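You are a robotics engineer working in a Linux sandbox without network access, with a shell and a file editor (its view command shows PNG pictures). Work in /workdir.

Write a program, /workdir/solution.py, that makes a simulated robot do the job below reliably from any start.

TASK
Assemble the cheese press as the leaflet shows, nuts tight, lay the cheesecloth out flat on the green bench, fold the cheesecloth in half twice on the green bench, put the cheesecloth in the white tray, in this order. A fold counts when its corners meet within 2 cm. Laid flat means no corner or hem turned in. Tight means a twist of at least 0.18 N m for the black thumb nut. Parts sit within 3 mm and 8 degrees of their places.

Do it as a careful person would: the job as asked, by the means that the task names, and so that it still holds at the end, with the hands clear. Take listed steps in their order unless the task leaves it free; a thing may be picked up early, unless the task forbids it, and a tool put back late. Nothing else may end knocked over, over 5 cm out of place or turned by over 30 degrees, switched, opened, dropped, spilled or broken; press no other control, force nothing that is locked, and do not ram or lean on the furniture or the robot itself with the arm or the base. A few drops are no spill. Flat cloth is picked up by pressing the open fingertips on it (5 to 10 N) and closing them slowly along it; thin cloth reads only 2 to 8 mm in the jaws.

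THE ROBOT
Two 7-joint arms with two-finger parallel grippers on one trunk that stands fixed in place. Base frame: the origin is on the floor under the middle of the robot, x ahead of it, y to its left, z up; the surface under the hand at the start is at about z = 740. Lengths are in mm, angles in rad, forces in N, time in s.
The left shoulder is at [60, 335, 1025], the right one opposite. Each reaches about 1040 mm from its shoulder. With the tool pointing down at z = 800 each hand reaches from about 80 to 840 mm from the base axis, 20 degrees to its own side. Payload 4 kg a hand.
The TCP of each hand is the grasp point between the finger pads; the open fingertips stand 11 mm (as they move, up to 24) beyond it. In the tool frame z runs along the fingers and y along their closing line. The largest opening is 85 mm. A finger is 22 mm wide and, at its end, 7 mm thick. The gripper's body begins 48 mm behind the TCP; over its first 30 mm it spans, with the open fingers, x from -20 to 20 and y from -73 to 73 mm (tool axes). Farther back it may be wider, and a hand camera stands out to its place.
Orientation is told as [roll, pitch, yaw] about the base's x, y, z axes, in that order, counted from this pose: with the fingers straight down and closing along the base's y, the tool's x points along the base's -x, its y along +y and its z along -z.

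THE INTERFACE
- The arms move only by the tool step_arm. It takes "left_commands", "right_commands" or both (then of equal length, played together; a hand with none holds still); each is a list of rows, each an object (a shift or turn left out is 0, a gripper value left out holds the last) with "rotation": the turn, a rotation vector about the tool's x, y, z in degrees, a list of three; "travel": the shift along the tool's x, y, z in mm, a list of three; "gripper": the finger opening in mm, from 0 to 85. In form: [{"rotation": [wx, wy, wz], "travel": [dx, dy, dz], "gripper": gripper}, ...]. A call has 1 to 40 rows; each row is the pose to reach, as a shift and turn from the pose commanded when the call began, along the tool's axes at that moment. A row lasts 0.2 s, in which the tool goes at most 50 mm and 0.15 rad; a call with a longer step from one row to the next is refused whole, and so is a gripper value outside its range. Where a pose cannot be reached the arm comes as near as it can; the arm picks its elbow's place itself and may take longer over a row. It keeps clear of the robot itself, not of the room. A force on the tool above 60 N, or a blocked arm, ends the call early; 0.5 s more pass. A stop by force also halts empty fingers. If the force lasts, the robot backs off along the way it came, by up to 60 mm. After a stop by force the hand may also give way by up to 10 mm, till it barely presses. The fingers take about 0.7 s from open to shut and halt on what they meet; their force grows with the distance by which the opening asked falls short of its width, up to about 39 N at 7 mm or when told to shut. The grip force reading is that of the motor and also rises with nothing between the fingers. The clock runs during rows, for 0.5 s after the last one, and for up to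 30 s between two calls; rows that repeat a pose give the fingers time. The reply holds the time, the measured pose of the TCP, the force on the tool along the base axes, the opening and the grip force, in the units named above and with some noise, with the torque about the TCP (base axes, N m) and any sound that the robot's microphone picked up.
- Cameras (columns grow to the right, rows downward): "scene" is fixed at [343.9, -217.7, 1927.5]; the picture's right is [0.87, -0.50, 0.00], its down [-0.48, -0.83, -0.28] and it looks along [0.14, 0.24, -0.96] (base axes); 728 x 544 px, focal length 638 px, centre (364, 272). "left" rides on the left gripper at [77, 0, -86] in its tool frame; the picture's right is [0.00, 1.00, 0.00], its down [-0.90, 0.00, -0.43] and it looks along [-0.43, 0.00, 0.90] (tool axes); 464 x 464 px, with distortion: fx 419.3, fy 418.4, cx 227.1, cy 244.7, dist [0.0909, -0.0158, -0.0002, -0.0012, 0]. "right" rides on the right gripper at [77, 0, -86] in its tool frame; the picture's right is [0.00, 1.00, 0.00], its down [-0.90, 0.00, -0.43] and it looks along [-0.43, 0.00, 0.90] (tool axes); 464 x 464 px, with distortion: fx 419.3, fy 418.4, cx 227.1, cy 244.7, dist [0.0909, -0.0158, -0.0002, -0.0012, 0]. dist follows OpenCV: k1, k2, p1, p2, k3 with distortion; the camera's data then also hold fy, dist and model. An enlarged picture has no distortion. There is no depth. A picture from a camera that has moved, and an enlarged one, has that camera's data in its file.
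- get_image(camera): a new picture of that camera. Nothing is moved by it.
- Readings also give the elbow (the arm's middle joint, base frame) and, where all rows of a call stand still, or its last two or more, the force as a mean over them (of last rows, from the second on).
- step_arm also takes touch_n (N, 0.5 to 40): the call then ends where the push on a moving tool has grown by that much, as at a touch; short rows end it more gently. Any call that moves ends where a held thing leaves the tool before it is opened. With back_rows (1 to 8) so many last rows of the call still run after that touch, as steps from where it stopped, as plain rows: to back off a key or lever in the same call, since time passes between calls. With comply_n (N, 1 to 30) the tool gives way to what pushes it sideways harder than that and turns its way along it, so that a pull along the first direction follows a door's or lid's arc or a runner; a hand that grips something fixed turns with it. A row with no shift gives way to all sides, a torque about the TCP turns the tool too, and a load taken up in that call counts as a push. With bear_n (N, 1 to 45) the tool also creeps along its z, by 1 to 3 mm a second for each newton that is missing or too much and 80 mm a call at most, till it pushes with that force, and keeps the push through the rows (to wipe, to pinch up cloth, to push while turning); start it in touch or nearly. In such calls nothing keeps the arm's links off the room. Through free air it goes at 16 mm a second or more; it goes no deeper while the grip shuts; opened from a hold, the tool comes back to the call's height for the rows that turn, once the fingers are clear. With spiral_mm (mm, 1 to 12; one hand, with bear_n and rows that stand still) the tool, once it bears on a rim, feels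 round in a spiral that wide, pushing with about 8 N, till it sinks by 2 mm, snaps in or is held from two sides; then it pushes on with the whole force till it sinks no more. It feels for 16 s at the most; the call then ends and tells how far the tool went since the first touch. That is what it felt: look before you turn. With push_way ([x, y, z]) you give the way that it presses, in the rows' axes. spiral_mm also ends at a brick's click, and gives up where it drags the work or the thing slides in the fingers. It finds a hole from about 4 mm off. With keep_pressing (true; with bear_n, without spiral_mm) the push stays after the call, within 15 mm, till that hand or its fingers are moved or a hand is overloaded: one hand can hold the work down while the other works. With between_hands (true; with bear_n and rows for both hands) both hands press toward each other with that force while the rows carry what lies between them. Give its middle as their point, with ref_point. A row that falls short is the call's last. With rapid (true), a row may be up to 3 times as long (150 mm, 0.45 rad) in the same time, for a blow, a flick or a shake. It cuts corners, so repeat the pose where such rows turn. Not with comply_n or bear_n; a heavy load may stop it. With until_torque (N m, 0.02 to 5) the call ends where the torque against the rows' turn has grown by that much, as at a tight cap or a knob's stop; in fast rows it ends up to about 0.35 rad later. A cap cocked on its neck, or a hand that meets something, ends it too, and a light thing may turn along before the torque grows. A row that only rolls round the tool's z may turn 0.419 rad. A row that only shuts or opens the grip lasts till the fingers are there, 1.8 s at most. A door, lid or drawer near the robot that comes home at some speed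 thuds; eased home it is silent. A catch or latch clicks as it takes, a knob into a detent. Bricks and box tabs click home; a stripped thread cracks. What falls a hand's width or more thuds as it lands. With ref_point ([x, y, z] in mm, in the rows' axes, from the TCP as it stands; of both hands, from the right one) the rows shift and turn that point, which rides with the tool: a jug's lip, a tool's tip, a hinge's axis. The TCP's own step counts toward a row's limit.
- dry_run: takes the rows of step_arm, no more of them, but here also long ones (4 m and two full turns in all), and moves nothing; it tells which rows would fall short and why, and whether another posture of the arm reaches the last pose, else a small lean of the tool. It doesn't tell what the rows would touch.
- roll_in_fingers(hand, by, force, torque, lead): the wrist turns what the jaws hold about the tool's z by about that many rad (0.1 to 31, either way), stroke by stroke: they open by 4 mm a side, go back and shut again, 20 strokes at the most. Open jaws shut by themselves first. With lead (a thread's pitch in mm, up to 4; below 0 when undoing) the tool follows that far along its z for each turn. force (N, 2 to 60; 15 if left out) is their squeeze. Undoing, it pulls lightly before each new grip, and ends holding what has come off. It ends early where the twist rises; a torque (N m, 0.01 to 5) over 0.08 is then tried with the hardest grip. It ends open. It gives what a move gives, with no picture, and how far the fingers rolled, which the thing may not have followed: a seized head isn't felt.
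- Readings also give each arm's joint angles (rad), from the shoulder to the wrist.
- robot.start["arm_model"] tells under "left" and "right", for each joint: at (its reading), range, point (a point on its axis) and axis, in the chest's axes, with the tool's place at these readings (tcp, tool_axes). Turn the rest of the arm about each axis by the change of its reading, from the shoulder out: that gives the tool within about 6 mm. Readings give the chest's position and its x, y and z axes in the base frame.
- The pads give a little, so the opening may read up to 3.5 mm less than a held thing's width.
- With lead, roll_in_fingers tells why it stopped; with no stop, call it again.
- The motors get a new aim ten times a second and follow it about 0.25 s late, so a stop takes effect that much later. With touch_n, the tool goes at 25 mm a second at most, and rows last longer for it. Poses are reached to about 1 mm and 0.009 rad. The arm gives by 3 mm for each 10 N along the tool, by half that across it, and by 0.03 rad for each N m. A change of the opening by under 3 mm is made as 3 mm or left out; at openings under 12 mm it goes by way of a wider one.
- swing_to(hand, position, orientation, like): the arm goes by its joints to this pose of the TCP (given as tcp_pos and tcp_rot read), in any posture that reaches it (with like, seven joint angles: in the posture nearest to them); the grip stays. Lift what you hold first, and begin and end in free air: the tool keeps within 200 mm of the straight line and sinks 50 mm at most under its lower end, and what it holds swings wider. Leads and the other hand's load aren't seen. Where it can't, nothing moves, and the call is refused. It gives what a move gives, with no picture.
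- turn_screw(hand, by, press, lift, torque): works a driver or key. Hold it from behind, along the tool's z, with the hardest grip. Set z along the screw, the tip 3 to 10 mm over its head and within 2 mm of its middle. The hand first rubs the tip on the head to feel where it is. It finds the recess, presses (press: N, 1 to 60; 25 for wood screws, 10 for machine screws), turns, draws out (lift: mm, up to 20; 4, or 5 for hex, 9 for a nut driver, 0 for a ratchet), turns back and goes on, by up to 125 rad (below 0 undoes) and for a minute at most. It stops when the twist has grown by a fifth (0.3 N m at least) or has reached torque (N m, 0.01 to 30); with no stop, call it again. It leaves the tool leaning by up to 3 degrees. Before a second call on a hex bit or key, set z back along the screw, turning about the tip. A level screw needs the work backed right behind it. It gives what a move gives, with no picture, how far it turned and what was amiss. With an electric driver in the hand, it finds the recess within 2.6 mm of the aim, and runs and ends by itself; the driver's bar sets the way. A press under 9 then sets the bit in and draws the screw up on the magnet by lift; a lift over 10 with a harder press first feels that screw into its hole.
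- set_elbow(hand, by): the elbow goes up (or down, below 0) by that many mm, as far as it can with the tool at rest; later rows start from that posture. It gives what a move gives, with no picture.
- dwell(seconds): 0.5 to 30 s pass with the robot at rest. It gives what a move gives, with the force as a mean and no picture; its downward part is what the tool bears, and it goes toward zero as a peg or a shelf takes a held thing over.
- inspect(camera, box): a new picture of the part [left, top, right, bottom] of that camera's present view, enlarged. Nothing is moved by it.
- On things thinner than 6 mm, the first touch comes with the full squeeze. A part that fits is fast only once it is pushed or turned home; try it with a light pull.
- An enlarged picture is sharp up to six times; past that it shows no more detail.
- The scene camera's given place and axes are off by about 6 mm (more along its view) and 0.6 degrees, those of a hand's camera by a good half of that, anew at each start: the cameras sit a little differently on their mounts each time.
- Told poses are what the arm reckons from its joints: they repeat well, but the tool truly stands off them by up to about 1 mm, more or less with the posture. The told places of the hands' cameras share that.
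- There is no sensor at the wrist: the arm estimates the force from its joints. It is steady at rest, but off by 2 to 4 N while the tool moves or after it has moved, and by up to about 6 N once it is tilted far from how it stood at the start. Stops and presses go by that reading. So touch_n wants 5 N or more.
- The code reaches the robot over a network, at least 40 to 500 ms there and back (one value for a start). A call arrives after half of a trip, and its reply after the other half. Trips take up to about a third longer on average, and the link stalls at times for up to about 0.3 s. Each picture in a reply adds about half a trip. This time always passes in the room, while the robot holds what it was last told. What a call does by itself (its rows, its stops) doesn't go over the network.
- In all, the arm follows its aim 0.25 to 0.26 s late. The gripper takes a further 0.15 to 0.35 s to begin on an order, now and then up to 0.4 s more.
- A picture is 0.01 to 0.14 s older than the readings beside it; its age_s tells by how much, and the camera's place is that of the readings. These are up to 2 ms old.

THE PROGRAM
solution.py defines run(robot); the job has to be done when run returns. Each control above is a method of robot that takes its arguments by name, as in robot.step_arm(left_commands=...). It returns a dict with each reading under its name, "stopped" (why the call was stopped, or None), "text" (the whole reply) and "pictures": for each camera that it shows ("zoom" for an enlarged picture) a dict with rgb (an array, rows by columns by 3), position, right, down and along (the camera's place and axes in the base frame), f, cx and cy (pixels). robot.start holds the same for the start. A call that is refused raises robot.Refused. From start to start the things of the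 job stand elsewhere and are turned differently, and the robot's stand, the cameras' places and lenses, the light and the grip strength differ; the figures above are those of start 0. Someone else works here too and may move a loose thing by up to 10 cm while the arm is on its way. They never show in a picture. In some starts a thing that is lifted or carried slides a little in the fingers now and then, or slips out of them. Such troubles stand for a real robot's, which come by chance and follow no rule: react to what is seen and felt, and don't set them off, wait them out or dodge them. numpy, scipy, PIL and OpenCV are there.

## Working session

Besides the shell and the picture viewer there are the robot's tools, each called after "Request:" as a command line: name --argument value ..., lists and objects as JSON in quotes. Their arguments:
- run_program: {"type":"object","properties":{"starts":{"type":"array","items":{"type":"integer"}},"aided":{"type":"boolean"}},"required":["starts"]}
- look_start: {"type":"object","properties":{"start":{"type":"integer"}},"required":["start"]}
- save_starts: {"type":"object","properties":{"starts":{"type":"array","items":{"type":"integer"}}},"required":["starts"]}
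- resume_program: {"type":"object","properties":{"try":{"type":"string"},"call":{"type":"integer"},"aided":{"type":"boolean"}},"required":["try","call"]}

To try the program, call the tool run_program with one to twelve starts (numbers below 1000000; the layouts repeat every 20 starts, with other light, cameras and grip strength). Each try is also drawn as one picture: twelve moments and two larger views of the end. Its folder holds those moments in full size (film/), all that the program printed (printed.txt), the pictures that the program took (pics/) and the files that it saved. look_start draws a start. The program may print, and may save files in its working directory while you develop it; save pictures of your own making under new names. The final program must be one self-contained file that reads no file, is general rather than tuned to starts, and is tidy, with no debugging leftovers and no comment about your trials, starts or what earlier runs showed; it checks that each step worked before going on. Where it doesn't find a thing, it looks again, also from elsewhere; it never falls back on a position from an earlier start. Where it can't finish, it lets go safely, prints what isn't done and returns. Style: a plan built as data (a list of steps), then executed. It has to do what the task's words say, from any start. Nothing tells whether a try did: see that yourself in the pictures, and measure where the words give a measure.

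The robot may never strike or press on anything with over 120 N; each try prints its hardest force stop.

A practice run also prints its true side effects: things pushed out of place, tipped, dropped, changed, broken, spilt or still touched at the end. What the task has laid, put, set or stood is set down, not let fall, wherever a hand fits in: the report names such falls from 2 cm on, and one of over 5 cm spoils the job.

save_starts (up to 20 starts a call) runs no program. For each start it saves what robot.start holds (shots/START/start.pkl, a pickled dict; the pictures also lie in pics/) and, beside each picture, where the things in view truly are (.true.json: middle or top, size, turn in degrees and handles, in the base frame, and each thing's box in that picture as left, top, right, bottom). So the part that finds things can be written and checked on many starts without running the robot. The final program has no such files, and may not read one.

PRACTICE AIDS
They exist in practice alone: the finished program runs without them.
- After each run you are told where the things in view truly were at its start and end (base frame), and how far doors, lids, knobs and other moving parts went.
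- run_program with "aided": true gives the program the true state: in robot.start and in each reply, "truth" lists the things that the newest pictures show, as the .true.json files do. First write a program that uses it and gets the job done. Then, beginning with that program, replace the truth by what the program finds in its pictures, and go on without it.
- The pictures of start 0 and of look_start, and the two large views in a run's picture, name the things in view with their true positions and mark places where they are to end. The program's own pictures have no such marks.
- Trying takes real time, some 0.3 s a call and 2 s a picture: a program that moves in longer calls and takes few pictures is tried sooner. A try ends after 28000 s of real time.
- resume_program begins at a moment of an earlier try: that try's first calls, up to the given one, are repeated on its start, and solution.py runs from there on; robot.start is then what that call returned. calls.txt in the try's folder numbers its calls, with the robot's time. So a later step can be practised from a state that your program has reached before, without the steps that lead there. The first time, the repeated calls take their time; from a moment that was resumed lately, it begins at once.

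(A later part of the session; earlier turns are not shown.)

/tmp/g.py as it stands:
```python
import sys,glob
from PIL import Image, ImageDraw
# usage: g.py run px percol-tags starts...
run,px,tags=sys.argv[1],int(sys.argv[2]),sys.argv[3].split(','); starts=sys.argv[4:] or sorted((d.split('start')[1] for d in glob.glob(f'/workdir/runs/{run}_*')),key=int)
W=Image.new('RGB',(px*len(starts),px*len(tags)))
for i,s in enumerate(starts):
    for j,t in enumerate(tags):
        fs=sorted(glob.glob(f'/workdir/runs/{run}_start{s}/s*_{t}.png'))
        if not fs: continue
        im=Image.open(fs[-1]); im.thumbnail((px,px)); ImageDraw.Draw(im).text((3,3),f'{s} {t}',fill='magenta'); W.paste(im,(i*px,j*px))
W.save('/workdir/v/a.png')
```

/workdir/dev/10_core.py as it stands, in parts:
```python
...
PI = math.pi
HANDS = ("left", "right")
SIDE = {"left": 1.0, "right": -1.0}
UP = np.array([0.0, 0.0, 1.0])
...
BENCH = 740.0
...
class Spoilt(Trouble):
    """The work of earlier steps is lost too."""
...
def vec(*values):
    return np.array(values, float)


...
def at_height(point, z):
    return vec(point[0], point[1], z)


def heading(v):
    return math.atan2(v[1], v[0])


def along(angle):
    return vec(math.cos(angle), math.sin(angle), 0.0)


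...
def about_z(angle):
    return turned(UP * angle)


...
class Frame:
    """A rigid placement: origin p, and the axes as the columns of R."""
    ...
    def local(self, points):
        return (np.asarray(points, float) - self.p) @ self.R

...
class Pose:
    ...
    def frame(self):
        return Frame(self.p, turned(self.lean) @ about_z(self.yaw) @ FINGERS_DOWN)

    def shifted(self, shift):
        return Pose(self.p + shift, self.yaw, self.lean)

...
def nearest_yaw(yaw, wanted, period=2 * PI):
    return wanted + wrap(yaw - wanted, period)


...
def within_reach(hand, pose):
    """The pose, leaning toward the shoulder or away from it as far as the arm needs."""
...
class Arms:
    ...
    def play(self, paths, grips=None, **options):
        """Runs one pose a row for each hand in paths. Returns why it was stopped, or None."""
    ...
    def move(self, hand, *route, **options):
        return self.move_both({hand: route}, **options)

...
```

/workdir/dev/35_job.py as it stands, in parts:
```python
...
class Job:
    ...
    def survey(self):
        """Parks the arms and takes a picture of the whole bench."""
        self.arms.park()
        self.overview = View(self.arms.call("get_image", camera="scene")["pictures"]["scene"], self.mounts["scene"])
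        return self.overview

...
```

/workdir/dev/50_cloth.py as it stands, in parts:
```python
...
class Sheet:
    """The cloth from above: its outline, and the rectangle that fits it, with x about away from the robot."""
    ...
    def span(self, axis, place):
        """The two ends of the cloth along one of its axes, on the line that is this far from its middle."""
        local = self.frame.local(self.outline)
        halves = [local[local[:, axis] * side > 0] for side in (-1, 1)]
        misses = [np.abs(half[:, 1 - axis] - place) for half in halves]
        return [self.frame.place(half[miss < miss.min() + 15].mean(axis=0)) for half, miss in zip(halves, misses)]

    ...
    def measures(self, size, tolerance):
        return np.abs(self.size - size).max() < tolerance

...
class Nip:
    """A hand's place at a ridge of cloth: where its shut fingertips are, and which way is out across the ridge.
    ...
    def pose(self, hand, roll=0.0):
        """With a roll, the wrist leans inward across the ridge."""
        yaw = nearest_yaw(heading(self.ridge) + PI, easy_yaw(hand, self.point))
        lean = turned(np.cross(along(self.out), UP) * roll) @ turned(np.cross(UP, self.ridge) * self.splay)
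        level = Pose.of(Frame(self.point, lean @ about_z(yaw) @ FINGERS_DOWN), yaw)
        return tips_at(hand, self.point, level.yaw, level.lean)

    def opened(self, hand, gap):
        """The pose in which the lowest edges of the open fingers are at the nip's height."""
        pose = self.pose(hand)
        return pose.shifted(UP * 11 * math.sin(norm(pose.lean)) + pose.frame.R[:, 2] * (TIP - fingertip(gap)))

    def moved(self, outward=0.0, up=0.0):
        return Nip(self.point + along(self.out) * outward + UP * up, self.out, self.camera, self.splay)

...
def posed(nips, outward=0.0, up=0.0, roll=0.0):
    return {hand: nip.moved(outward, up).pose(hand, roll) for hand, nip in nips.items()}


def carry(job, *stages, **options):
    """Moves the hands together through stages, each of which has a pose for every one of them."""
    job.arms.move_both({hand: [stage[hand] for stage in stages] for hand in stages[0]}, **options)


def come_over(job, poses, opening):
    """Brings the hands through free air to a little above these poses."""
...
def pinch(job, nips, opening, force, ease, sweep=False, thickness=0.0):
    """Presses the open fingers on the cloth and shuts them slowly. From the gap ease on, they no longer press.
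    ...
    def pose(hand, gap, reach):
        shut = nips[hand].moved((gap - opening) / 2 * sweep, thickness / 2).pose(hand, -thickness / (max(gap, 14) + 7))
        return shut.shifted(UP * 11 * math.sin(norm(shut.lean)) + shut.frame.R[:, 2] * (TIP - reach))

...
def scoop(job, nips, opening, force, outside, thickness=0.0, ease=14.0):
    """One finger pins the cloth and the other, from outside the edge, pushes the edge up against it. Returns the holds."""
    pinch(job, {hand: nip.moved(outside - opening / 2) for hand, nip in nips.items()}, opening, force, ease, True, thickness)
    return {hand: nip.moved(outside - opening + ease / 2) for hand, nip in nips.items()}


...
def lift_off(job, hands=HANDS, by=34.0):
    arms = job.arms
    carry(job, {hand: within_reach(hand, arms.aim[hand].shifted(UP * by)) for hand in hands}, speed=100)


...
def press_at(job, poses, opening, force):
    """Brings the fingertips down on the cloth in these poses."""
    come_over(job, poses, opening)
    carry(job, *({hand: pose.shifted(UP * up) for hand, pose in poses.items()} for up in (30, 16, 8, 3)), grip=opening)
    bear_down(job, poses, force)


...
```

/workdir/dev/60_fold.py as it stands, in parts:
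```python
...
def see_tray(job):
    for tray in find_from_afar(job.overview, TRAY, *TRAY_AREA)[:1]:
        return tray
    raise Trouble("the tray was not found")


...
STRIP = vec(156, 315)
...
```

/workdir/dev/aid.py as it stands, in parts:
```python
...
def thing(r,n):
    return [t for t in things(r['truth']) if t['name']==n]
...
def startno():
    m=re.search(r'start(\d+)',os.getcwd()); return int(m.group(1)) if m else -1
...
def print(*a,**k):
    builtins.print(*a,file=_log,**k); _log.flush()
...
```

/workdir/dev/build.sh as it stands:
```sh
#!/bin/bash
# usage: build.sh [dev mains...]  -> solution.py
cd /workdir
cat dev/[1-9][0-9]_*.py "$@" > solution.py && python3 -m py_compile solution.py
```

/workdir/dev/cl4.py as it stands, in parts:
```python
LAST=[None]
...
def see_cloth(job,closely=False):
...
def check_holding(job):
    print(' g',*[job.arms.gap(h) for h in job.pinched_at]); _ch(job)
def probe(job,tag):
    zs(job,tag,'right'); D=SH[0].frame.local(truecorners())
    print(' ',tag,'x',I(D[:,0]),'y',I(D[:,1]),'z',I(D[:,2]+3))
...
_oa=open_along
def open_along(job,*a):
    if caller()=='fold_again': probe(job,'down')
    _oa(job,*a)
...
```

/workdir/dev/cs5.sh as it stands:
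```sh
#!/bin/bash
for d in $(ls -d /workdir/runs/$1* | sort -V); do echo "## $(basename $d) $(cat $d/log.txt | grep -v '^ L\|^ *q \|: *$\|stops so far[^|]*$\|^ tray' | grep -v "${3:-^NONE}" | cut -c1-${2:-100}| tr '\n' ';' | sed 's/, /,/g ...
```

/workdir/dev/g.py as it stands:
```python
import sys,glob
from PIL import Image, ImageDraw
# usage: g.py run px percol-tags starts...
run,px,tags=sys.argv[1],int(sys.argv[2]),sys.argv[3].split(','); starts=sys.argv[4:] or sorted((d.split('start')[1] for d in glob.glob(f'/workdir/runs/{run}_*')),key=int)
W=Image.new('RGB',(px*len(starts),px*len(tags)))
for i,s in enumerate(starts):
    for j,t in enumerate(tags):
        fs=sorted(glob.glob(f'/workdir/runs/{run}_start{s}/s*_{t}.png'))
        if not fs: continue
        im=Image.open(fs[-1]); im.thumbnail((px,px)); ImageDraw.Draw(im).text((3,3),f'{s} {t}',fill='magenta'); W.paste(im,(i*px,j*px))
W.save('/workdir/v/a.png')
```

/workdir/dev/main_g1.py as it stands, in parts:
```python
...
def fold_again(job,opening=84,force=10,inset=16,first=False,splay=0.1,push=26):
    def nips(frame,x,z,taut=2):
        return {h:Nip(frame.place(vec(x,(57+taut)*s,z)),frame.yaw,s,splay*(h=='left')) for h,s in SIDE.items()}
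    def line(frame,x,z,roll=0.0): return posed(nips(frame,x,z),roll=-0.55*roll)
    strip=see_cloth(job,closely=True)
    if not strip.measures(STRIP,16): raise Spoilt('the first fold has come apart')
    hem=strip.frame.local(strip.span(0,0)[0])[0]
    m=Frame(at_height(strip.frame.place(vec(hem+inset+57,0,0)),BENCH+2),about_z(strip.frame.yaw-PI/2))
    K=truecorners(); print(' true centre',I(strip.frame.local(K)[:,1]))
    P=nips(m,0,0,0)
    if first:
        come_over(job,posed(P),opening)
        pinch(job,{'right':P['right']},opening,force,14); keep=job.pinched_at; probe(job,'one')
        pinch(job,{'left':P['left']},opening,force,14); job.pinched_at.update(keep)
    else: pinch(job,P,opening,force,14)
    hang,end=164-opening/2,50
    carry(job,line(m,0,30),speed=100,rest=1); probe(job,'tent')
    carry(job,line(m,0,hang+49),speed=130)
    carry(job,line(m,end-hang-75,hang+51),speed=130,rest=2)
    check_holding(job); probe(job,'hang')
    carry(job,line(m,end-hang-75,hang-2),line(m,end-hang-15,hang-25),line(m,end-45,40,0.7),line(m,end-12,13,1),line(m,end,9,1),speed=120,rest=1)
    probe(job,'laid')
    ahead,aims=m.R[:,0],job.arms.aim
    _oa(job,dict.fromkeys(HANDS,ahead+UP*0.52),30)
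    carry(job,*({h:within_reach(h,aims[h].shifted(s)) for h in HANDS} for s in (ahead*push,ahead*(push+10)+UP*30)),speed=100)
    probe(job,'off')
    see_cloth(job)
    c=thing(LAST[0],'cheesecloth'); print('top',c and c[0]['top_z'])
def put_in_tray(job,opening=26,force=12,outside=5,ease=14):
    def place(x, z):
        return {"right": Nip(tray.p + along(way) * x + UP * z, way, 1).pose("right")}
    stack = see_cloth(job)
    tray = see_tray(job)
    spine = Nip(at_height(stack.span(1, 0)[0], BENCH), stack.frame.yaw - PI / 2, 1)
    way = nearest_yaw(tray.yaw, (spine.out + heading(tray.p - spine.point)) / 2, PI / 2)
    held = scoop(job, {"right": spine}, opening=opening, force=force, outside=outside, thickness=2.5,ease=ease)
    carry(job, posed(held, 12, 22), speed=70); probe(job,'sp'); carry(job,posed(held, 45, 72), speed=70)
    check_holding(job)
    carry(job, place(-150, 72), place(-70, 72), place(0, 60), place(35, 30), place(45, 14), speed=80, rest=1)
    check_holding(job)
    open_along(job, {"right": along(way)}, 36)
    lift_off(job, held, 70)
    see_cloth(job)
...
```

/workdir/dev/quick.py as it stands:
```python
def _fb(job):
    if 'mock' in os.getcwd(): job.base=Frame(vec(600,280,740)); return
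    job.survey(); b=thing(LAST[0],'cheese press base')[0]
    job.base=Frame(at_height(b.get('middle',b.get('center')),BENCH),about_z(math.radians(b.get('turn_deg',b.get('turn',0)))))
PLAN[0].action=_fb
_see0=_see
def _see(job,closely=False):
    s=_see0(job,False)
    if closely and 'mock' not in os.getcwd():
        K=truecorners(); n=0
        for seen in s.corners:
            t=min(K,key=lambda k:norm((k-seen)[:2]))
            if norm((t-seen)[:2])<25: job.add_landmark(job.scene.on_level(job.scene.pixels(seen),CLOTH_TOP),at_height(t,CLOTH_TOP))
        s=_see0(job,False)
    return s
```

```bash
cd /workdir; cat dev/40_press.py
```

```text
# ---------------------------------------------------------------- the press: finding things

@dataclass(eq=False)
class Part:
    """A part of the press and how it is handled. Heights are counted from its underside.

    The fingers close on width, aside from its axis, with their tips at the height tips. In the base's frame
    it meets its guide at the height mouth and ends at the height seat. It may hang askew in the hand by slack.
    """
    kind: Kind
    width: float
    aside: float
    tips: float
    mouth: float
    seat: float
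    slack: float
    footprint: tuple

    @property
    def opening(self):
        return self.width + 20


HOOP_PART = Part(HOOP, width=4.3, aside=41, tips=29, mouth=29, seat=23, slack=0.06, footprint=((0, 55),))
FOLLOWER_PART = Part(FOLLOWER, width=32, aside=0, tips=45, mouth=75, seat=29, slack=0.06, footprint=((0, 50),))
BAR_PART = Part(BAR, width=30, aside=0, tips=2, mouth=ROD_TOP, seat=99, slack=0.11,
                footprint=((-80, 25), (-45, 25), (0, 42), (45, 25), (80, 25)))
NUT_PART = Part(NUT, width=32, aside=0, tips=5, mouth=ROD_TOP, seat=124, slack=0.12, footprint=((0, 42),))
NUT_RUN = 36.0
NUT_PITCH = 1.25
NUT_TORQUE = 0.35
PRESS_AREA = vec(520, 200, BENCH), 420


def over(point, height, yaw=None):
    """The left hand's pose above a point."""
    yaw = easy_yaw("left", point) if yaw is None else yaw
    return within_reach("left", Pose(at_height(point, height), yaw))


def look_from(job, pose, **options):
    job.arms.travel("left", pose, **options)
    return job.look("left")


def with_press(job, view):
    """Tells the view which parts already stand on the base."""
    view.blockers += [(part.kind.shape, job.base @ Frame(vec(x, 0, part.seat))) for part, x in job.fitted]
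    return view


def sight_base(job, view, slack=1.0):
    """Corrects the base's place by this picture. Returns whether it shows the base there."""
    frame = fit([view], BASE.shape, job.base, vec(slack, slack, 0.1, 1e-4, 1e-4, slack / 120), (4 + 3 * slack, 5, 4, 3, 2, 2))
    choices = [(frame, agreement([view], BASE.shape, frame) + 0.05)]
    if choices[0][1] < 0.55:
        choices.append(find_nearby(view, BASE, job.base, 25))
    frame, rating = max(choices, key=lambda choice: choice[1])
    if rating > 0.5:
        job.base = Frame(at_height(frame.p, BENCH), about_z(frame.yaw))
    return rating > 0.5


def find_base(job):
    """Finds the base from afar and then from above. The first time, this also calibrates the cameras."""
    for seen in find_from_afar(job.survey(), BASE, *PRESS_AREA)[:2]:
        centre = easy_yaw("left", seen.p)
        view = look_from(job, over(seen.p + along(centre) * -20, 965))
        view.blockers += [(part.kind.shape, seen @ Frame(vec(x, 0, part.seat))) for part, x in job.fitted]
        frame, rating = find_nearby(view, BASE, seen, 45)
        if rating < 0.35:
            continue
        if job.base is None:
            views = [view] + [look_from(job, over(frame.p - along(yaw) * 20, height, yaw), height=945)
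                              for yaw, height in ((centre + 2.1, 945), (centre - 2.1, 965))]
            frame = fit(views, BASE.shape, frame, vec(8, 8, 0.3, 1e-3, 1e-3, 0.1), (14, 10, 6, 4, 3, 2, 2), job.mounts["left"])
            if agreement(views, BASE.shape, frame) < 0.55:
                job.mounts["left"][:] = 0
                continue
            job.add_landmark(seen.place(UP * 23), frame.place(UP * 23))
        elif wrap(frame.yaw - job.base.yaw) ** 2 > (PI / 2) ** 2:
            frame = frame @ Frame(np.zeros(3), about_z(PI))
        job.base = frame
        return
    raise Trouble("the base was not found")


def inspect_press(job, x=0.0):
    """A picture of the press from above the place x, with the base's place checked."""
    for _ in range(2):
        spot = job.base.place(vec(x, 0, 0))
        yaw = nearest_yaw(job.base.yaw + PI / 2, easy_yaw("left", spot), PI)
        view = with_press(job, look_from(job, over(spot + along(yaw) * -15, 960, yaw), height=950))
        if sight_base(job, view, slack=3.0):
            return view
        find_base(job)
    raise Trouble("the base cannot be made out")


def rods_of(base):
    return [base.place(vec(x, 0, 0)) for x in (-ROD_X, ROD_X)]


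def bring_in_reach(job):
    """Slides the bare base, held by its round boss, till the left hand can stand upright over both rods."""
    def range_of(base):
        return max(norm((rod - shoulder("left"))[:2]) for rod in rods_of(base))

    if range_of(job.base) < 688:
        return
    arms = job.arms
    away = at_height(job.base.p - shoulder("left"), 0)
    shift = unit(away) * min(0.0, 666 - norm(away))
    for turn in np.linspace(0, wrap(heading(away) + PI / 2 - job.base.yaw, PI), 13):
        if range_of(Frame(job.base.p + shift, about_z(job.base.yaw + turn))) < 676:
            break
    yaw = nearest_yaw(job.base.yaw + PI / 4, easy_yaw("left", job.base.p) - turn / 2, PI / 2)
    grasp = within_reach("left", Pose(job.base.p + UP * (23 + fingertip(85)), yaw))
    arms.travel("left", within_reach("left", grasp.shifted(UP * 130)), grip=85)
    arms.move("left", grasp.shifted(UP * 15), speed=100)
    arms.lower("left", grasp.p[2] - 3)
    arms.move("left", arms.aim["left"].shifted(UP * (fingertip(76) - fingertip(85) + 0.7)), grip=85)
    arms.grip("left", 0)
    if arms.gap("left") > 70:
        arms.move("left", Pose(arms.aim["left"].p + shift, yaw + turn, grasp.lean), speed=40)
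    arms.grip("left", 85)
    arms.move("left", within_reach("left", arms.aim["left"].shifted(UP * 140)), speed=120)
    find_base(job)
    if range_of(job.base) > 692:
        raise Trouble("the base is still out of reach")


def elbow_room(job, pose, opening):
    """The least distance of the hand from the base's rods, and of its fingers from the loose nuts."""
    def flat(points):
        return pose.frame.local(np.array([at_height(point, pose.p[2]) for point in points]).reshape(-1, 3))[:, :2]

    hand = [((77, 0), 34), ((0, 0), 48), ((0, 48), 30), ((0, -48), 30)]
    room = [norm(rod - centre) - radius for rod in flat(rods_of(job.base)) for centre, radius in hand]
    nuts = [nut for nut in flat([nut.p for nut in job.loose_nuts]) if norm(nut) > 22]
    return min(room + [norm(nut - (0, side * (opening / 2 + 4))) - 24 for nut in nuts for side in (-1, 1)])


def grasp_for(job, part, frame):
    """The pose in which the left hand takes a part that lies at frame."""
    axis, easy, lean = frame.R[:, 2], easy_yaw("left", frame.p), np.zeros(3)
    if part.kind.period:
        choices = [(frame.yaw + turn, shift) for turn in (0, PI) for shift in (0, -30, 30)]
        lean = swing(UP, axis) * 0.4 * (frame.tilt > part.slack)
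    elif frame.tilt > part.slack:
        choices = [(heading(axis) + turn, 0) for turn in (0, PI)]
    else:
        choices = [(easy + turn * PI / 6, 0) for turn in range(-4, 5)]
    rated = []
    for yaw, shift in choices:
        pinched = frame.place(vec(shift, 0, part.tips + 6)) + along(yaw + PI / 2) * part.aside
        pose = Pose(pinched + turned(lean) @ UP * (fingertip(part.width) - 6), nearest_yaw(yaw, easy), lean)
        twist = abs(pose.yaw - easy)
        rated.append((min(elbow_room(job, pose, part.opening), 6) - twist - 0.2 * abs(shift) - 100 * (twist > 2.6), pose))
    return within_reach("left", max(rated, key=lambda item: item[0])[1])


def home_in(job, part, guess):
    """Follows a part with the hand's camera till the hand stands over its grasp. Returns its frame, or None."""
    frame, last = guess, None
    for looks in range(4):
        grasp = grasp_for(job, part, frame)
        if looks and norm((grasp.p - last.p)[:2]) < 8 and abs(grasp.yaw - last.yaw) < 0.25:
            return frame
        if looks == 3:
            return None
        height = grasp.p[2] + 45 + part.kind.spread
        view = look_from(job, over(grasp.p - along(grasp.yaw) * 0.2 * part.kind.spread, height, grasp.yaw),
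                         height=height if looks else TRAVEL_Z, grip=85)
        frame, rating = find_nearby(view, part.kind, frame, 30)
        if rating < 0.5:
            return None
        last = grasp


def find_part(job, part):
    """Finds a loose part and leaves the left hand above it."""
    def loose(kind):
        found = find_from_afar(job.overview, kind, *PRESS_AREA)
        taken = [job.scene.pixels(job.base.place(vec(x, 0, other.seat + other.kind.shape.face))) for other, x in job.fitted]
        return [frame for frame in found
                if all(norm(job.scene.pixels(frame.place(UP * kind.shape.face)) - pixel) > 9 for pixel in taken)]

    job.survey()
    job.loose_nuts = loose(NUT)[:2]
    for seen in loose(part.kind)[:4]:
        frame = home_in(job, part, seen)
        if frame is not None:
            top = UP * part.kind.shape.face
            if frame.tilt < part.slack and norm((frame.p - seen.p)[:2]) < 12:
                job.add_landmark(job.scene.on_level(job.scene.pixels(seen.place(top)), frame.place(top)[2]), frame.place(top))
            return frame
    raise Trouble(f"no loose {part.kind.name} was found")


# ---------------------------------------------------------------- the press: putting parts in place

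def take(job, part, frame):
    """Picks the part up, and notes where it sits in the tool's frame."""
    arms = job.arms
    grasp = grasp_for(job, part, frame)
    arms.move("left", grasp.shifted(UP * 45), grasp.shifted(UP * 30), grip=part.opening)
    short = arms.lower("left", grasp.p[2])
    if short > 9:
        raise Trouble(f"something is in the way of the fingers at the {part.kind.name}")
    if short > 1.5:
        arms.move("left", arms.aim["left"].shifted(UP * 2))
    arms.grip("left", 0)
    if not part.width - 3.5 < arms.gap("left") < part.width + 7:
        raise Trouble(f"the fingers missed the {part.kind.name}")
    job.carried = part, arms.tool("left").inverse() @ frame
    if arms.move("left", arms.aim["left"].shifted(UP * 30), speed=80) or arms.gap("left") < part.width - 3.5:
        raise Trouble(f"the {part.kind.name} slipped")


def let_go(job, part):
    job.arms.grip("left", part.opening)
    job.carried = None
    job.arms.move("left", within_reach("left", job.arms.aim["left"].shifted(UP * 45)), speed=120)


def pose_for(held, target):
    """The left hand's pose that brings the part, held so, to target."""
    return Pose.of(target @ held.inverse(), easy_yaw("left", target.p))


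def upright(held):
    """The frame of a round part, turned about its own axis so that its x lies along the tool's."""
    axis = held.R[:, 2]
    ahead = unit(vec(-1, 0, 0) + axis * axis[0])
    return Frame(held.p, np.column_stack([ahead, np.cross(axis, ahead), axis]))


def set_down(job):
    """Stands the carried part on a free spot of the bench. Returns about where it is then."""
    part, held = job.carried
    spot = job.free_spot(part.footprint)
    yaw = nearest_yaw(spot.yaw, easy_yaw("left", spot.p), PI)
    held = upright(held)
    level = pose_for(held, Frame(spot.p, about_z(yaw)))
    pose = Pose(level.p, yaw, level.lean * min(1.0, 0.2 / max(norm(level.lean), 0.2)))
    pose = within_reach("left", pose.shifted(spot.p - (pose.frame @ held).p))
    job.arms.travel("left", pose.shifted(UP * 22))
    job.arms.lower("left", pose.p[2] - 4, touch=6)
    let_go(job, part)
    return Frame(spot.p, about_z(yaw))


def fetch(job, part, frame=None):
    """Gets the part square into the hand. One that lies tilted or awkwardly is first stood on the bench."""
    for _ in range(3):
        frame = frame or find_part(job, part)
        take(job, part, frame)
        if job.carried[1].tilt < part.slack:
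            return
        frame = home_in(job, part, set_down(job))
    raise Trouble(f"the {part.kind.name} does not lie level")


def sight_held(job, view):
    """Measures how the carried part sits in the hand now."""
    part, held = job.carried
    tool = job.arms.tool("left")
    tilt = 0.015 if part is NUT_PART else 0.05
    doubt = vec(2, 2, 1.5, tilt, tilt, 0.02 if part.kind.period else 1e-3)
    frames = [fit([view], part.kind.shape, tool @ Frame(held.p + vec(x, 0, z), held.R), doubt, (12, 9, 6, 4, 3, 2, 2))
              for x, z in ((0, 0), (3, 0), (-3, 0), (0, 4))]
    ratings = [agreement([view], part.kind.shape, frame) - 0.005 * norm(tool.local(frame.p) - held.p) for frame in frames]
    frame = frames[int(np.argmax(ratings))]
    job.carried = part, upright(tool.inverse() @ frame)
    view.blockers.append((part.kind.shape, frame))
    if max(ratings) < 0.35 or job.carried[1].tilt > 2 * part.slack:
        raise Trouble(f"the {part.kind.name} has shifted in the fingers")


def insert(job, part, x):
    """Lowers the carried part onto its seat at the place x along the base, and lets go."""
    arms = job.arms

    def pose_at(height):
        place = job.base.place(vec(x, 0, height))
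        yaw = nearest_yaw(job.base.yaw + (PI / 2 if part is NUT_PART else 0), easy_yaw("left", place), PI)
        return pose_for(upright(job.carried[1]), Frame(place, about_z(yaw)))

    for attempt in range(2):
        view = look_from(job, within_reach("left", pose_at(part.mouth + 25)), height=pose_at(ROD_TOP + 25).p[2])
        sight_held(job, view)
        if sight_base(job, with_press(job, view)):
            break
        if attempt:
            raise Trouble("the base cannot be made out")
        find_base(job)
    arms.settle("left", pose_at(part.mouth + 5))
    floor, speed = pose_at(part.seat).p[2] - 4, 10 if part is NUT_PART else 25
    short = arms.lower("left", floor, speed=speed)
    if short > 7.5:
        arms.play({"left": [arms.aim["left"]] * 2}, bear_n=10, spiral_mm=3)
        short = arms.lower("left", floor, touch=9, speed=speed)
    if part is NUT_PART:
        sight_held(job, job.look("left"))
        short = (arms.tool("left") @ job.carried[1]).p[2] - (BENCH + part.seat - 4)
    if short > 14:
        arms.move("left", pose_at(part.mouth + 10), speed=60)
        raise Trouble(f"the {part.kind.name} does not go in")
    job.fitted.append((part, x))
    let_go(job, part)


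def check_seat(job, part, x):
    """Looks at the part's seat. Returns the part's frame if it lies askew there, and whether it sits right."""
    view = inspect_press(job, x)
    view.blockers.pop(1 + job.fitted.index((part, x)))
    seat, shape = job.base @ Frame(vec(x, 0, part.seat)), part.kind.shape
    doubt = vec(1.5, 1.5, 2, 0.01, 0.01, 0.01 if part.kind.period else 1e-3)
    if part is NUT_PART:
        frames = [fit([view], shape, Frame(seat.p + UP * rise), doubt) for rise in (-7, 0, 7)]
        return None, max(agreement([view], shape, frame) for frame in frames) > 0.5
    level = fit([view], shape, seat, doubt)
    frame, rating = find_nearby(view, part.kind, seat, 25)
    if agreement([view], shape, level) > max(0.45, rating - 0.06):
        frame = level
    elif rating < 0.57:
        return None, False
    off = seat.local(frame.p)
    return frame, norm(off[:2]) < 2.7 and abs(off[2]) < 3.5 and frame.tilt < 0.06


def install(job, part, x=0.0):
    """Puts a part on the press and checks that it sits there. One left askew on its seat is put in anew."""
    frame = None
    for _ in range(3):
        if (part, x) not in job.fitted:
            fetch(job, part, frame)
            insert(job, part, x)
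        frame, seated = check_seat(job, part, x)
        if seated:
            return
        job.fitted.remove((part, x))
    raise Trouble(f"the {part.kind.name} does not sit right")


# ---------------------------------------------------------------- the press: the nuts

def steady_base(job):
    """Holds the base down with the right hand's fingertips, so that it cannot turn with a nut."""
    arms = job.arms
    inspect_press(job)
    corners = [job.base.place(vec(x, y, 23)) for x in (-84, 84) for y in (-46, 46)]
    spot = min(corners, key=lambda corner: norm(corner - shoulder("right")))
    back = unit(at_height(shoulder("right") - spot, 0))
    pose = Pose(spot + back * 15.6 + UP * 21.6, easy_yaw("right", spot), 1.05 * np.cross(UP, back))
    arms.move("left", within_reach("left", arms.aim["left"].at(1010)))
    arms.travel("right", pose.shifted(back * 70 + UP * 70), grip=0)
    arms.move("right", pose.shifted(UP * 12), pose.shifted(UP * 3), speed=100)
    arms.press_down({"right": [arms.aim["right"]] * 6}, 25, keep_pressing=True)
    if norm(arms.tool("right").p - pose.p) > 9:
        raise Trouble("the right hand did not come to rest on the base")


def release_base(job):
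    arms = job.arms
    arms.resync("right")
    lifted = arms.aim["right"].shifted(UP * 12)
    arms.move("right", lifted, lifted.shifted(UP * 20 - 90 * lifted.frame.R[:, 2]), speed=100)


def turn_nut(job, x):
    """Screws a nut some way down its rod. Returns whether it has come tight on the bar."""
    arms = job.arms
    sunk = min(job.wound[x], NUT_RUN) * NUT_PITCH / (2 * PI)
    grasp = job.base.place(vec(x, 0, NUT_PART.seat - sunk + NUT_PART.tips + fingertip(NUT_PART.width)))
    arms.travel("left", Pose(grasp + UP * 35, easy_yaw("left", grasp)), height=940, grip=NUT_PART.opening - 8)
    arms.settle("left", Pose(grasp, easy_yaw("left", grasp)))
    reply = arms.call("roll_in_fingers", hand="left", by=float(np.clip(NUT_RUN - job.wound[x], 5, 15)),
                      torque=NUT_TORQUE, lead=NUT_PITCH)
    arms.resync("left")
    let_go(job, NUT_PART)
    if "nothing" in (reply["stopped"] or ""):
        raise Trouble("the fingers missed the nut")
    job.wound[x] += reply["fingers rolled"]
    return "torque asked for" in (reply["stopped"] or "") and job.wound[x] > NUT_RUN - 12


def tighten_nuts(job):
    """Screws the two nuts down by turns, so that the bar stays level, till both are tight."""
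    steady_base(job)
    tight = [False]
    for x in (-ROD_X, ROD_X) * 8:
        tight.append(turn_nut(job, x))
        if all(tight[-2:]):
            release_base(job)
            if not all(check_seat(job, NUT_PART, x)[1] for x in job.wound):
                raise Trouble("a nut is not on its rod")
            return
    raise Trouble("the nuts do not come tight")
```

```bash
cd /workdir; dev/cs5.sh 067 110 | cut -c1-1100; python3 - <<'E'
import json,glob
T=json.load(open(sorted(glob.glob('/workdir/shots/2/pics/*scene*.true.json'))[0])); T=T if isinstance(T,list) else T['things']
for t in T:
    if t['name'] in('cheese press base','cheesecloth'): print(t)
E
```

```text
## 067_start18 V {} {}; g 1.9 3.8; g 1.9 1.9;F0 [310,310] K [160,-158] [158,155] [-159,143] [-152,-162] 0.99; g 1.9 1.9; g 1.9 1.9; #89 step_arm: right hand out of reach,: row 4 (row 4: joint 6 at its end (1;F1 [157,314] miss [2,0,-2] [1,2,0] gap [0,0]; true centre [-161,153,151,-160]; g 3.2 3.5; tent x [-68,-93,-93,-62] y [-123,95,93,-119] z [1,1,1,2]; g 3.2 3.2; hang x [-43,-80,-80,-59] y [157,150,151,153] z [26,56,57,44]; laid x [-56,-93,-93,-69] y [86,54,56,71] z [1,1,1,3]; off x [-54,-76,-75,-67] y [79,46,46,64] z [1,1,3,4];F2 [158,166] SPREAD 39/39 x [13,-7,-6,1] y [21,-13,-13,6] z [1,1,3,4];top 772.0; g 6.4; sp x [-61,-78,-76,-73] y [76,41,36,61] z [1,3,3,4]; g 1.9; g 1.9;T [158,165] SPREAD 43/43 x [11,-5,-7,1] y [22,-14,-18,10] z [5,6,6,8];Done: the press is assembled and the folded cloth lies in the tray.; 
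## 067_start19 V {} {'opening': 50,'force': 14,'outside': 7,'ease': 18}; g 4.8 2.5; g 2.0 2.0;F0 [310,309] K [165,-159] [161,157] [-158,148] [-152,-161] 0.99; g 2.0 2.0; g 2.0 2.0;F1 [155,314] miss [2,-4,0] [-2,-2,0] gap [12,7]; true centre [-161,153,155,-157]; g 3.9 3.9; tent x [-65,-72,-70,-61] y [-125,118,119,-120] z [1,2,2,2]; g 2.8 2.0; hang x [-51,-49,-64,-61] y [139,161,159,144] z [25,29,44,46]; laid x [-54,-58,-69,-66] y [92,90,76,70] z [1,3,1,1]; off x [-52,-56,-69,-64] y [89,87,73,67] z [1,3,1,1];F2 [157,163] SPREAD 25/25 x [8,4,-8,-3] y [11,9,-7,-13] z [1,3,1,1];top 768.0; g 3.1; sp x [-70,-73,-91,-77] y [71,68,42,50] z [1,4,1,1]; g 2.8; g 2.8;T [161,162] SPREAD 42/42 x [9,5,-18,4] y [13,9,-20,-2] z [5,8,5,5];Done: the press is assembled and the folded cloth lies in the tray.; 
## 067_start22 V {} {'opening': 36}; g 3.6 2.3; g 2.0 2.0;F0 [310,310] K [160,-154] [163,159] [-155,149] [-152,-160] 0.99; g 2.0 2.0; g 2.0 2.0;F1 [155,317] miss [1,-1,-1] [0,0,0] gap [0,0]; true centre [-157,156,156,-156]; g 10.9 3.3; tent x [-68,-78,-79,-70] y [-126,116,116,-121] z [1,1,1,1]; g 10.9 2.3; hang x [-58,-69,-70,-69] y [126,154,154,127] z [32,44,46,50]; laid x [-70,-79,-79,-84] y [80,72,72,52] z [1,1,2,2]; off x [-68,-77,-77,-81] y [74,66,66,47] z [1,1,2,2]; #117 step_arm: left hand out of reach,: row 2 (row 2: the arm would meet th;F2 [156,157] SPREAD 31/31 x [8,-1,-1,-6] y [11,3,3,-17] z [1,1,2,2];top 766.0; g 2.0; sp x [-76,-85,-88,-85] y [65,56,41,43] z [1,3,3,1]; g 2.0; g 2.0;T [157,157] SPREAD 26/26 x [7,-2,-6,1] y [11,3,-11,-3] z [5,7,7,5];Done: the press is assembled and the folded cloth lies in the tray.; 
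## 067_start25 V {'force': 7,'inset': 12} {'opening': 50,'force': 14,'outside': 7,'ease': 18}; g 1.6 2.0; g 1.6 2.0;F0 [310,309] K [164,-156] [164,157] [-155,145] [-148,-167] 0.99; g 2.0 2.0; g 2.0 2.0;F1 [160,323] miss [62,-22,-3] [4,-24,1] gap [0,0];fold the cloth in half: the corners do not meet;Not done: fold the cloth in half; fold the cloth in half again; put the cloth in the tray; 
## 067_start26 V {'opening': 70} {}; g 2.0 1.6; g 2.0 1.6;F0 [312,311] K [159,-155] [161,157] [-157,145] [-152,-162] 0.98; g 2.0 1.6; g 2.0 1.6; #89 step_arm: left hand out of reach,: row 4 (row 4: joint 6 at its end (1 ;F1 [156,314] miss [2,-3,-1] [-2,-3,0] gap [0,0]; true centre [-157,156,159,-154]; g 10.4 2.9; tent x [-69,-88,-88,-73] y [-131,115,113,-123] z [1,1,2,1]; g 9.5 2.9; hang x [-64,-79,-78,-75] y [157,163,164,154] z [35,48,53,53]; laid x [-74,-91,-89,-84] y [87,73,70,66] z [1,1,2,1]; off x [-76,-93,-91,-85] y [82,68,65,61] z [1,1,2,1];F2 [159,162] SPREAD 23/23 x [11,-7,-5,1] y [13,-1,-4,-8] z [1,1,2,1];top 764.0; g 3.6; sp x [-63,-80,-80,-74] y [81,68,57,60] z [1,1,2,1]; g 1.6; g 1.6;T [160,168] SPREAD 33/34 x [12,-5,-8,1] y [12,6,-14,-4] z [15,12,6,7];Done: the press is assembled and the folded cloth lies in the tray.; 
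## 067_start32 V {'first': True} {'opening': 50,'force': 14,'outside': 7,'ease': 18}; g 2.8 2.0; g 2.0 2.0;F0 [310,310] K [164,-157] [161,159] [-158,144] [-152,-162] 0.98; g 2.0 2.0; g 2.0 2.0; #89 step_arm: right hand out of reach,: row 4 (row 4: joint 6 at its end (1;F1 [157,317] miss [-1,-2,-1] [2,3,0] gap [0,0]; true centre [-161,156,153,-159]; g 2.0; one x [-105,-104,-108,-106] y [-117,109,102,-110] z [3,1,1,3]; g 4.8; tent x [-69,-76,-80,-66] y [-121,113,102,-118] z [2,1,1,3]; g 2.4 2.0; hang x [-55,-50,-76,-68] y [135,170,164,141] z [30,35,60,47]; laid x [-54,-54,-81,-65] y [87,86,57,71] z [1,4,1,2]; off x [-55,-55,-82,-66] y [79,79,50,63] z [1,4,1,2];F2 [162,164] SPREAD 40/40 x [9,9,-16,-1] y [12,12,-19,-5] z [1,4,1,2];top 764.0; g 3.2; sp x [-55,-56,-82,-65] y [71,71,43,56] z [1,4,1,1]; g 2.8; g 2.8;T [163,164] SPREAD 38/38 x [9,7,-16,0] y [11,10,-17,-4] z [5,9,5,5];Done: the press is assembled and the folded cloth lies in the tray.; 
## 067_start73 V {'first': True} {'opening': 36}; g 4.5 2.0; g 2.0 2.0;F0 [311,310] K [162,-155] [160,157] [-157,149] [-150,-164] 0.99; g 2.5 2.0; g 2.5 2.0;F1 [157,315] miss [1,-2,-2] [-1,0,-1] gap [0,0]; true centre [-160,153,153,-158]; g 4.0; one x [-102,-105,-107,-102] y [-118,108,105,-115] z [1,1,1,2]; g 9.5; tent x [-74,-86,-89,-74] y [-125,114,104,-119] z [1,1,1,3]; g 9.5 2.0; hang x [-65,-67,-80,-74] y [140,145,146,141] z [29,31,57,47]; laid x [-62,-65,-82,-71] y [88,87,62,65] z [1,1,1,1]; off x [-59,-62,-79,-69] y [85,84,60,62] z [1,1,2,1];F2 [159,165] SPREAD 32/32 x [8,5,-11,-1] y [13,11,-13,-11] z [1,1,2,1];top 765.0; g 8.0; sp x [-68,-71,-89,-74] y [72,69,35,55] z [1,1,1,1]; g 2.5; g 2.8;T [162,161] SPREAD 42/42 x [6,4,-15,5] y [11,10,-25,4] z [5,7,5,5];Done: the press is assembled and the folded cloth lies in the tray.;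 
{'name': 'cheese press base', 'centre': [597.0, 275.0, 810.0], 'size': [200.0, 120.0, 140.0], 'yaw': -96.0, 'tilt': 0, 'foot_top_z': [740.0, 880.0], 'box': [168, 209, 270, 286]}
{'name': 'cheesecloth', 'centre': [451.0, 38.0, 749.0], 'corners': [[307.0, 129.0, 741.0], [328.0, -90.0, 741.0], [574.0, -84.0, 741.0], [598.0, 100.0, 741.0]], 'top_z': 783.0, 'own_corners': [[574.0, -84.0, 741.0], [598.0, 100.0, 741.0], [307.0, 129.0, 741.0], [328.0, -90.0, 741.0]], 'lies_open': 0.57, 'box': [294, 202, 426, 351]}
```

```bash
cd /workdir; python3 dev/g.py 067 200 tent,hang,laid,off,zF2,zT
```

```text
(no output)
```

View /workdir/v/a.png

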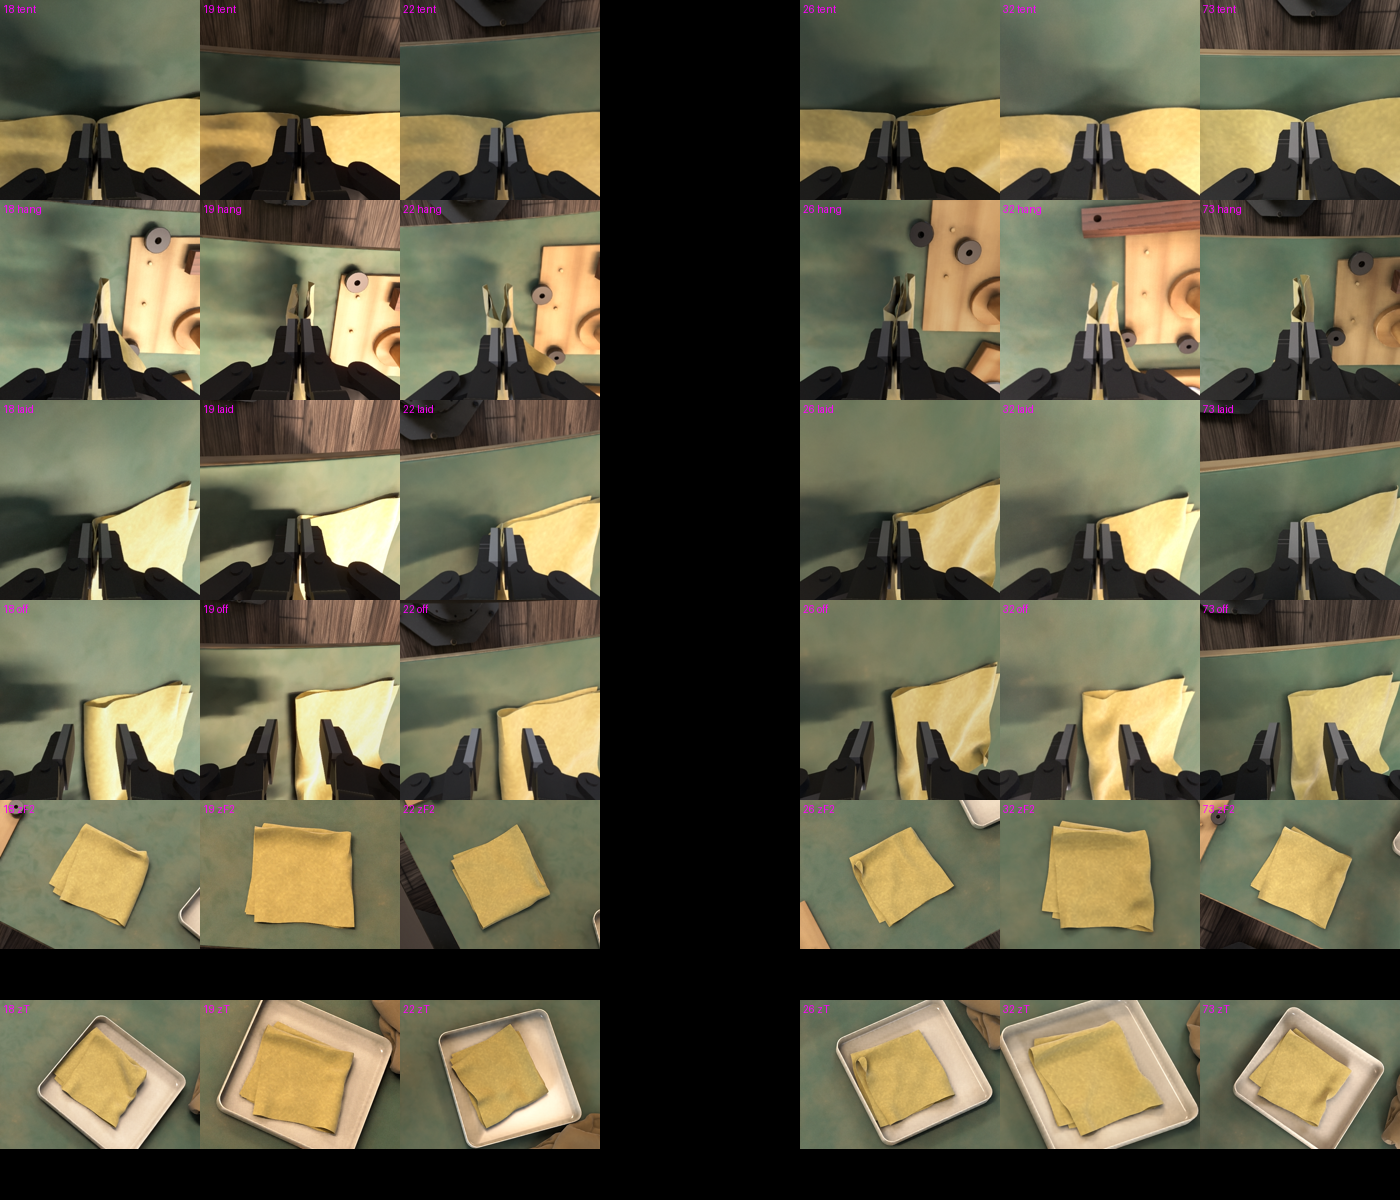

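```bash
cd /workdir; sed -i "s/at_height(b.get('middle',b.get('center')),BENCH),about_z(math.radians(b.get('turn_deg',b.get('turn',0))))/at_height(b['centre'],BENCH),about_z(math.radians(b['yaw']))/" dev/quick.py
cat > dev/main_g2.py <<'E'
N=startno()
KEEP={}
def fold_again(job,opening=50,force=10,inset=16,pre=36,gap=22,drop=14,inb=12,tilt=0.0,e=None,one=False,stand=False,push=26):
    arms=job.arms
    e=0.6*min(drop,22) if e is None else e
    def nip(h,x,y,z,splay): return Nip(m.place(vec(x,y,z)),m.yaw,SIDE[h],splay)
    def both(z,x=0,lower=0,inboard=0,tl=0,sr=0,roll=0,back=0):
        P={'left':nip('left',x,59,z,0.1+tl),'right':nip('right',x-back,-59+inboard,z-lower,sr)}
        return posed({h:P[h] for h in hands},roll=-0.55*roll)
    hands=HANDS
    strip=see_cloth(job,closely=True)
    if not strip.measures(STRIP,16): raise Spoilt('the first fold has come apart')
    hem=strip.frame.local(strip.span(0,0)[0])[0]
    m=Frame(at_height(strip.frame.place(vec(hem+inset+57,0,0)),BENCH+2),about_z(strip.frame.yaw-PI/2))
    pinch(job,{'left':nip('left',0,57,0,0.1),'right':nip('right',0,-57,0,0)},opening,force,14)
    hang,end=164-opening/2,50
    H=hang+90
    carry(job,both(30),both(H),speed=120,rest=2)
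    check_holding(job); probe(job,'hang'); print('  H',H)
    if pre or tilt: carry(job,both(H,lower=pre,inboard=min(inb,pre/3),tl=tilt,sr=0.15*(pre>0)),speed=80,rest=1); probe(job,'pre')
    arms.play({'right':[arms.aim['right']]*4},[14,gap,gap,gap]); probe(job,'free')
    if one:
        arms.move('right',arms.aim['right'].shifted(UP*60),arms.aim['right'].shifted(UP*90-m.R[:,1]*60),speed=100); job.pinched_at.pop('right'); hands=('left',); inb=e=0
        def line(x,z,r=0): return both(z,x,tl=tilt*(1-r),roll=r*(not stand))
    else:
        carry(job,both(H,lower=pre+drop,inboard=inb,tl=tilt,sr=0.15),speed=80,rest=1); probe(job,'deep')
        arms.play({'right':[arms.aim['right']]*4},[14,0,0,0])
        sep=math.hypot(116-inb,pre+drop-e)+2-114*0*tilt; ib=118-min(sep,118)
        def line(x,z,r=0): return both(z,x,lower=e*(1-r),back=e*r*(not stand),inboard=ib,sr=0.05,roll=r*(not stand))
        carry(job,line(0,H),speed=80,rest=2); check_holding(job); probe(job,'level')
    carry(job,line(end-hang-75,hang+55),speed=130,rest=2)
    carry(job,line(end-hang-75,hang-2),line(end-hang-15,hang-25),line(end-45,40,0.7),line(end-12,13,1),line(end,9-3*stand,1),speed=120,rest=1)
    probe(job,'laid')
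    ahead,aims=m.R[:,0],job.arms.aim
    if stand:
        KEEP['p']=dict(aims); arms.play({h:[aims[h]]*4 for h in hands},[14,24,24,24]); job.pinched_at={}; lift_off(job,hands,50)
    else:
        _oa(job,dict.fromkeys(hands,ahead+UP*0.52),30)
        carry(job,*({h:within_reach(h,aims[h].shifted(s)) for h in hands} for s in (ahead*push,ahead*(push+10)+UP*30)),speed=100)
    probe(job,'off')
    see_cloth(job)
    c=thing(LAST[0],'cheesecloth'); print('top',c and c[0]['top_z'])
def put_in_tray(job,opening=26,force=12,outside=5,ease=14,crease=False,where=0,thickness=2.5,sweep=True):
    def place(x, z):
        return {"right": Nip(tray.p + along(way) * x + side*where + UP * z, way, 1).pose("right")}
    stack = see_cloth(job)
    tray = see_tray(job)
    spine = Nip(at_height(stack.span(1, where)[0], BENCH), stack.frame.yaw - PI / 2, 1)
    way = nearest_yaw(tray.yaw, (spine.out + heading(tray.p - spine.point)) / 2, PI / 2); side=along(way+PI/2)
    if crease:
        press_at(job,{'right':spine.moved(-14).opened('right',0)},0,10); lift_off(job,['right']); probe(job,'cr')
    if KEEP:
        p=KEEP['p']['right']; p=p.shifted(stack.frame.R[:,0]*(-stack.frame.local(p.p)[0]))
        come_over(job,{'right':p},50); probe(job,'over'); carry(job,{'right':p.shifted(UP*-4)},speed=60); job.arms.play({'right':[job.arms.aim['right']]*5},[30,14,0,0,0]); job.pinched_at={'right':p}
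        held={'right':Nip(at_height(p.p,BENCH),spine.out,1)}
    elif sweep: held = scoop(job, {"right": spine}, opening=opening, force=force, outside=outside, thickness=thickness,ease=ease)
    else:
        held={'right':spine.moved(outside-opening/2)}; pinch(job,held,opening,force,ease,False,thickness)
    carry(job, posed(held, 12, 22), speed=70); probe(job,'sp'); carry(job,posed(held, 45, 72), speed=70)
    check_holding(job)
    carry(job, place(-150, 72), place(-70, 72), place(0, 60), place(35, 30), place(45, 14), speed=80, rest=1)
    check_holding(job)
    open_along(job, {"right": along(way)}, 36)
    lift_off(job, held, 70)
    see_cloth(job)
VAR={20:({},{}),
21:({'pre':0,'gap':30,'drop':50,'inb':14},{'crease':True}),
23:({'pre':0,'drop':20,'inb':8,'tilt':.45},{'opening':50,'force':7,'outside':7}),
24:({'pre':20,'drop':16,'inb':10,'tilt':.3,'stand':True},{}),
27:({'opening':72,'pre':16,'drop':10,'inb':10},{'opening':26,'force':5,'thickness':4}),
28:({'opening':60,'pre':10,'drop':20,'inb':10,'tilt':.3},{'opening':36,'force':12,'where':55}),
29:({'pre':10,'tilt':.45,'one':True},{'opening':50,'force':10,'outside':7,'sweep':False})}
A,B=VAR.get(N,({},{})); print('V',A,B)
PLAN[11].action=lambda job:fold_again(job,**A); PLAN[13].action=lambda job:put_in_tray(job,**B)
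for s in PLAN[9:]: s.tries=1
PLAN[9].tries=2
if 'mock' in os.getcwd():
    Sheet.measures=lambda *a:True; Sheet.lies_flat=True; Sheet.corner_gap=lambda *a:0
    PLAN[8].action=lambda job:job.survey()
PLAN=PLAN[:1]+PLAN[8:12]+PLAN[13:]
E
dev/build.sh dev/aid.py dev/cl4.py dev/quick.py dev/main_g2.py && python3 dev/mock.py 20 21 23 24 27 28 29 2>&1 | tail -20
```

```text
20 calls 106 Done: the press is assembled and the folded cloth lies in the tray.
21 calls 109 Done: the press is assembled and the folded cloth lies in the tray.
23 calls 106 Done: the press is assembled and the folded cloth lies in the tray.
24 calls 105 Done: the press is assembled and the folded cloth lies in the tray.
27 calls 106 Done: the press is assembled and the folded cloth lies in the tray.
28 calls 106 Done: the press is assembled and the folded cloth lies in the tray.
29 calls 102 Done: the press is assembled and the folded cloth lies in the tray.
```

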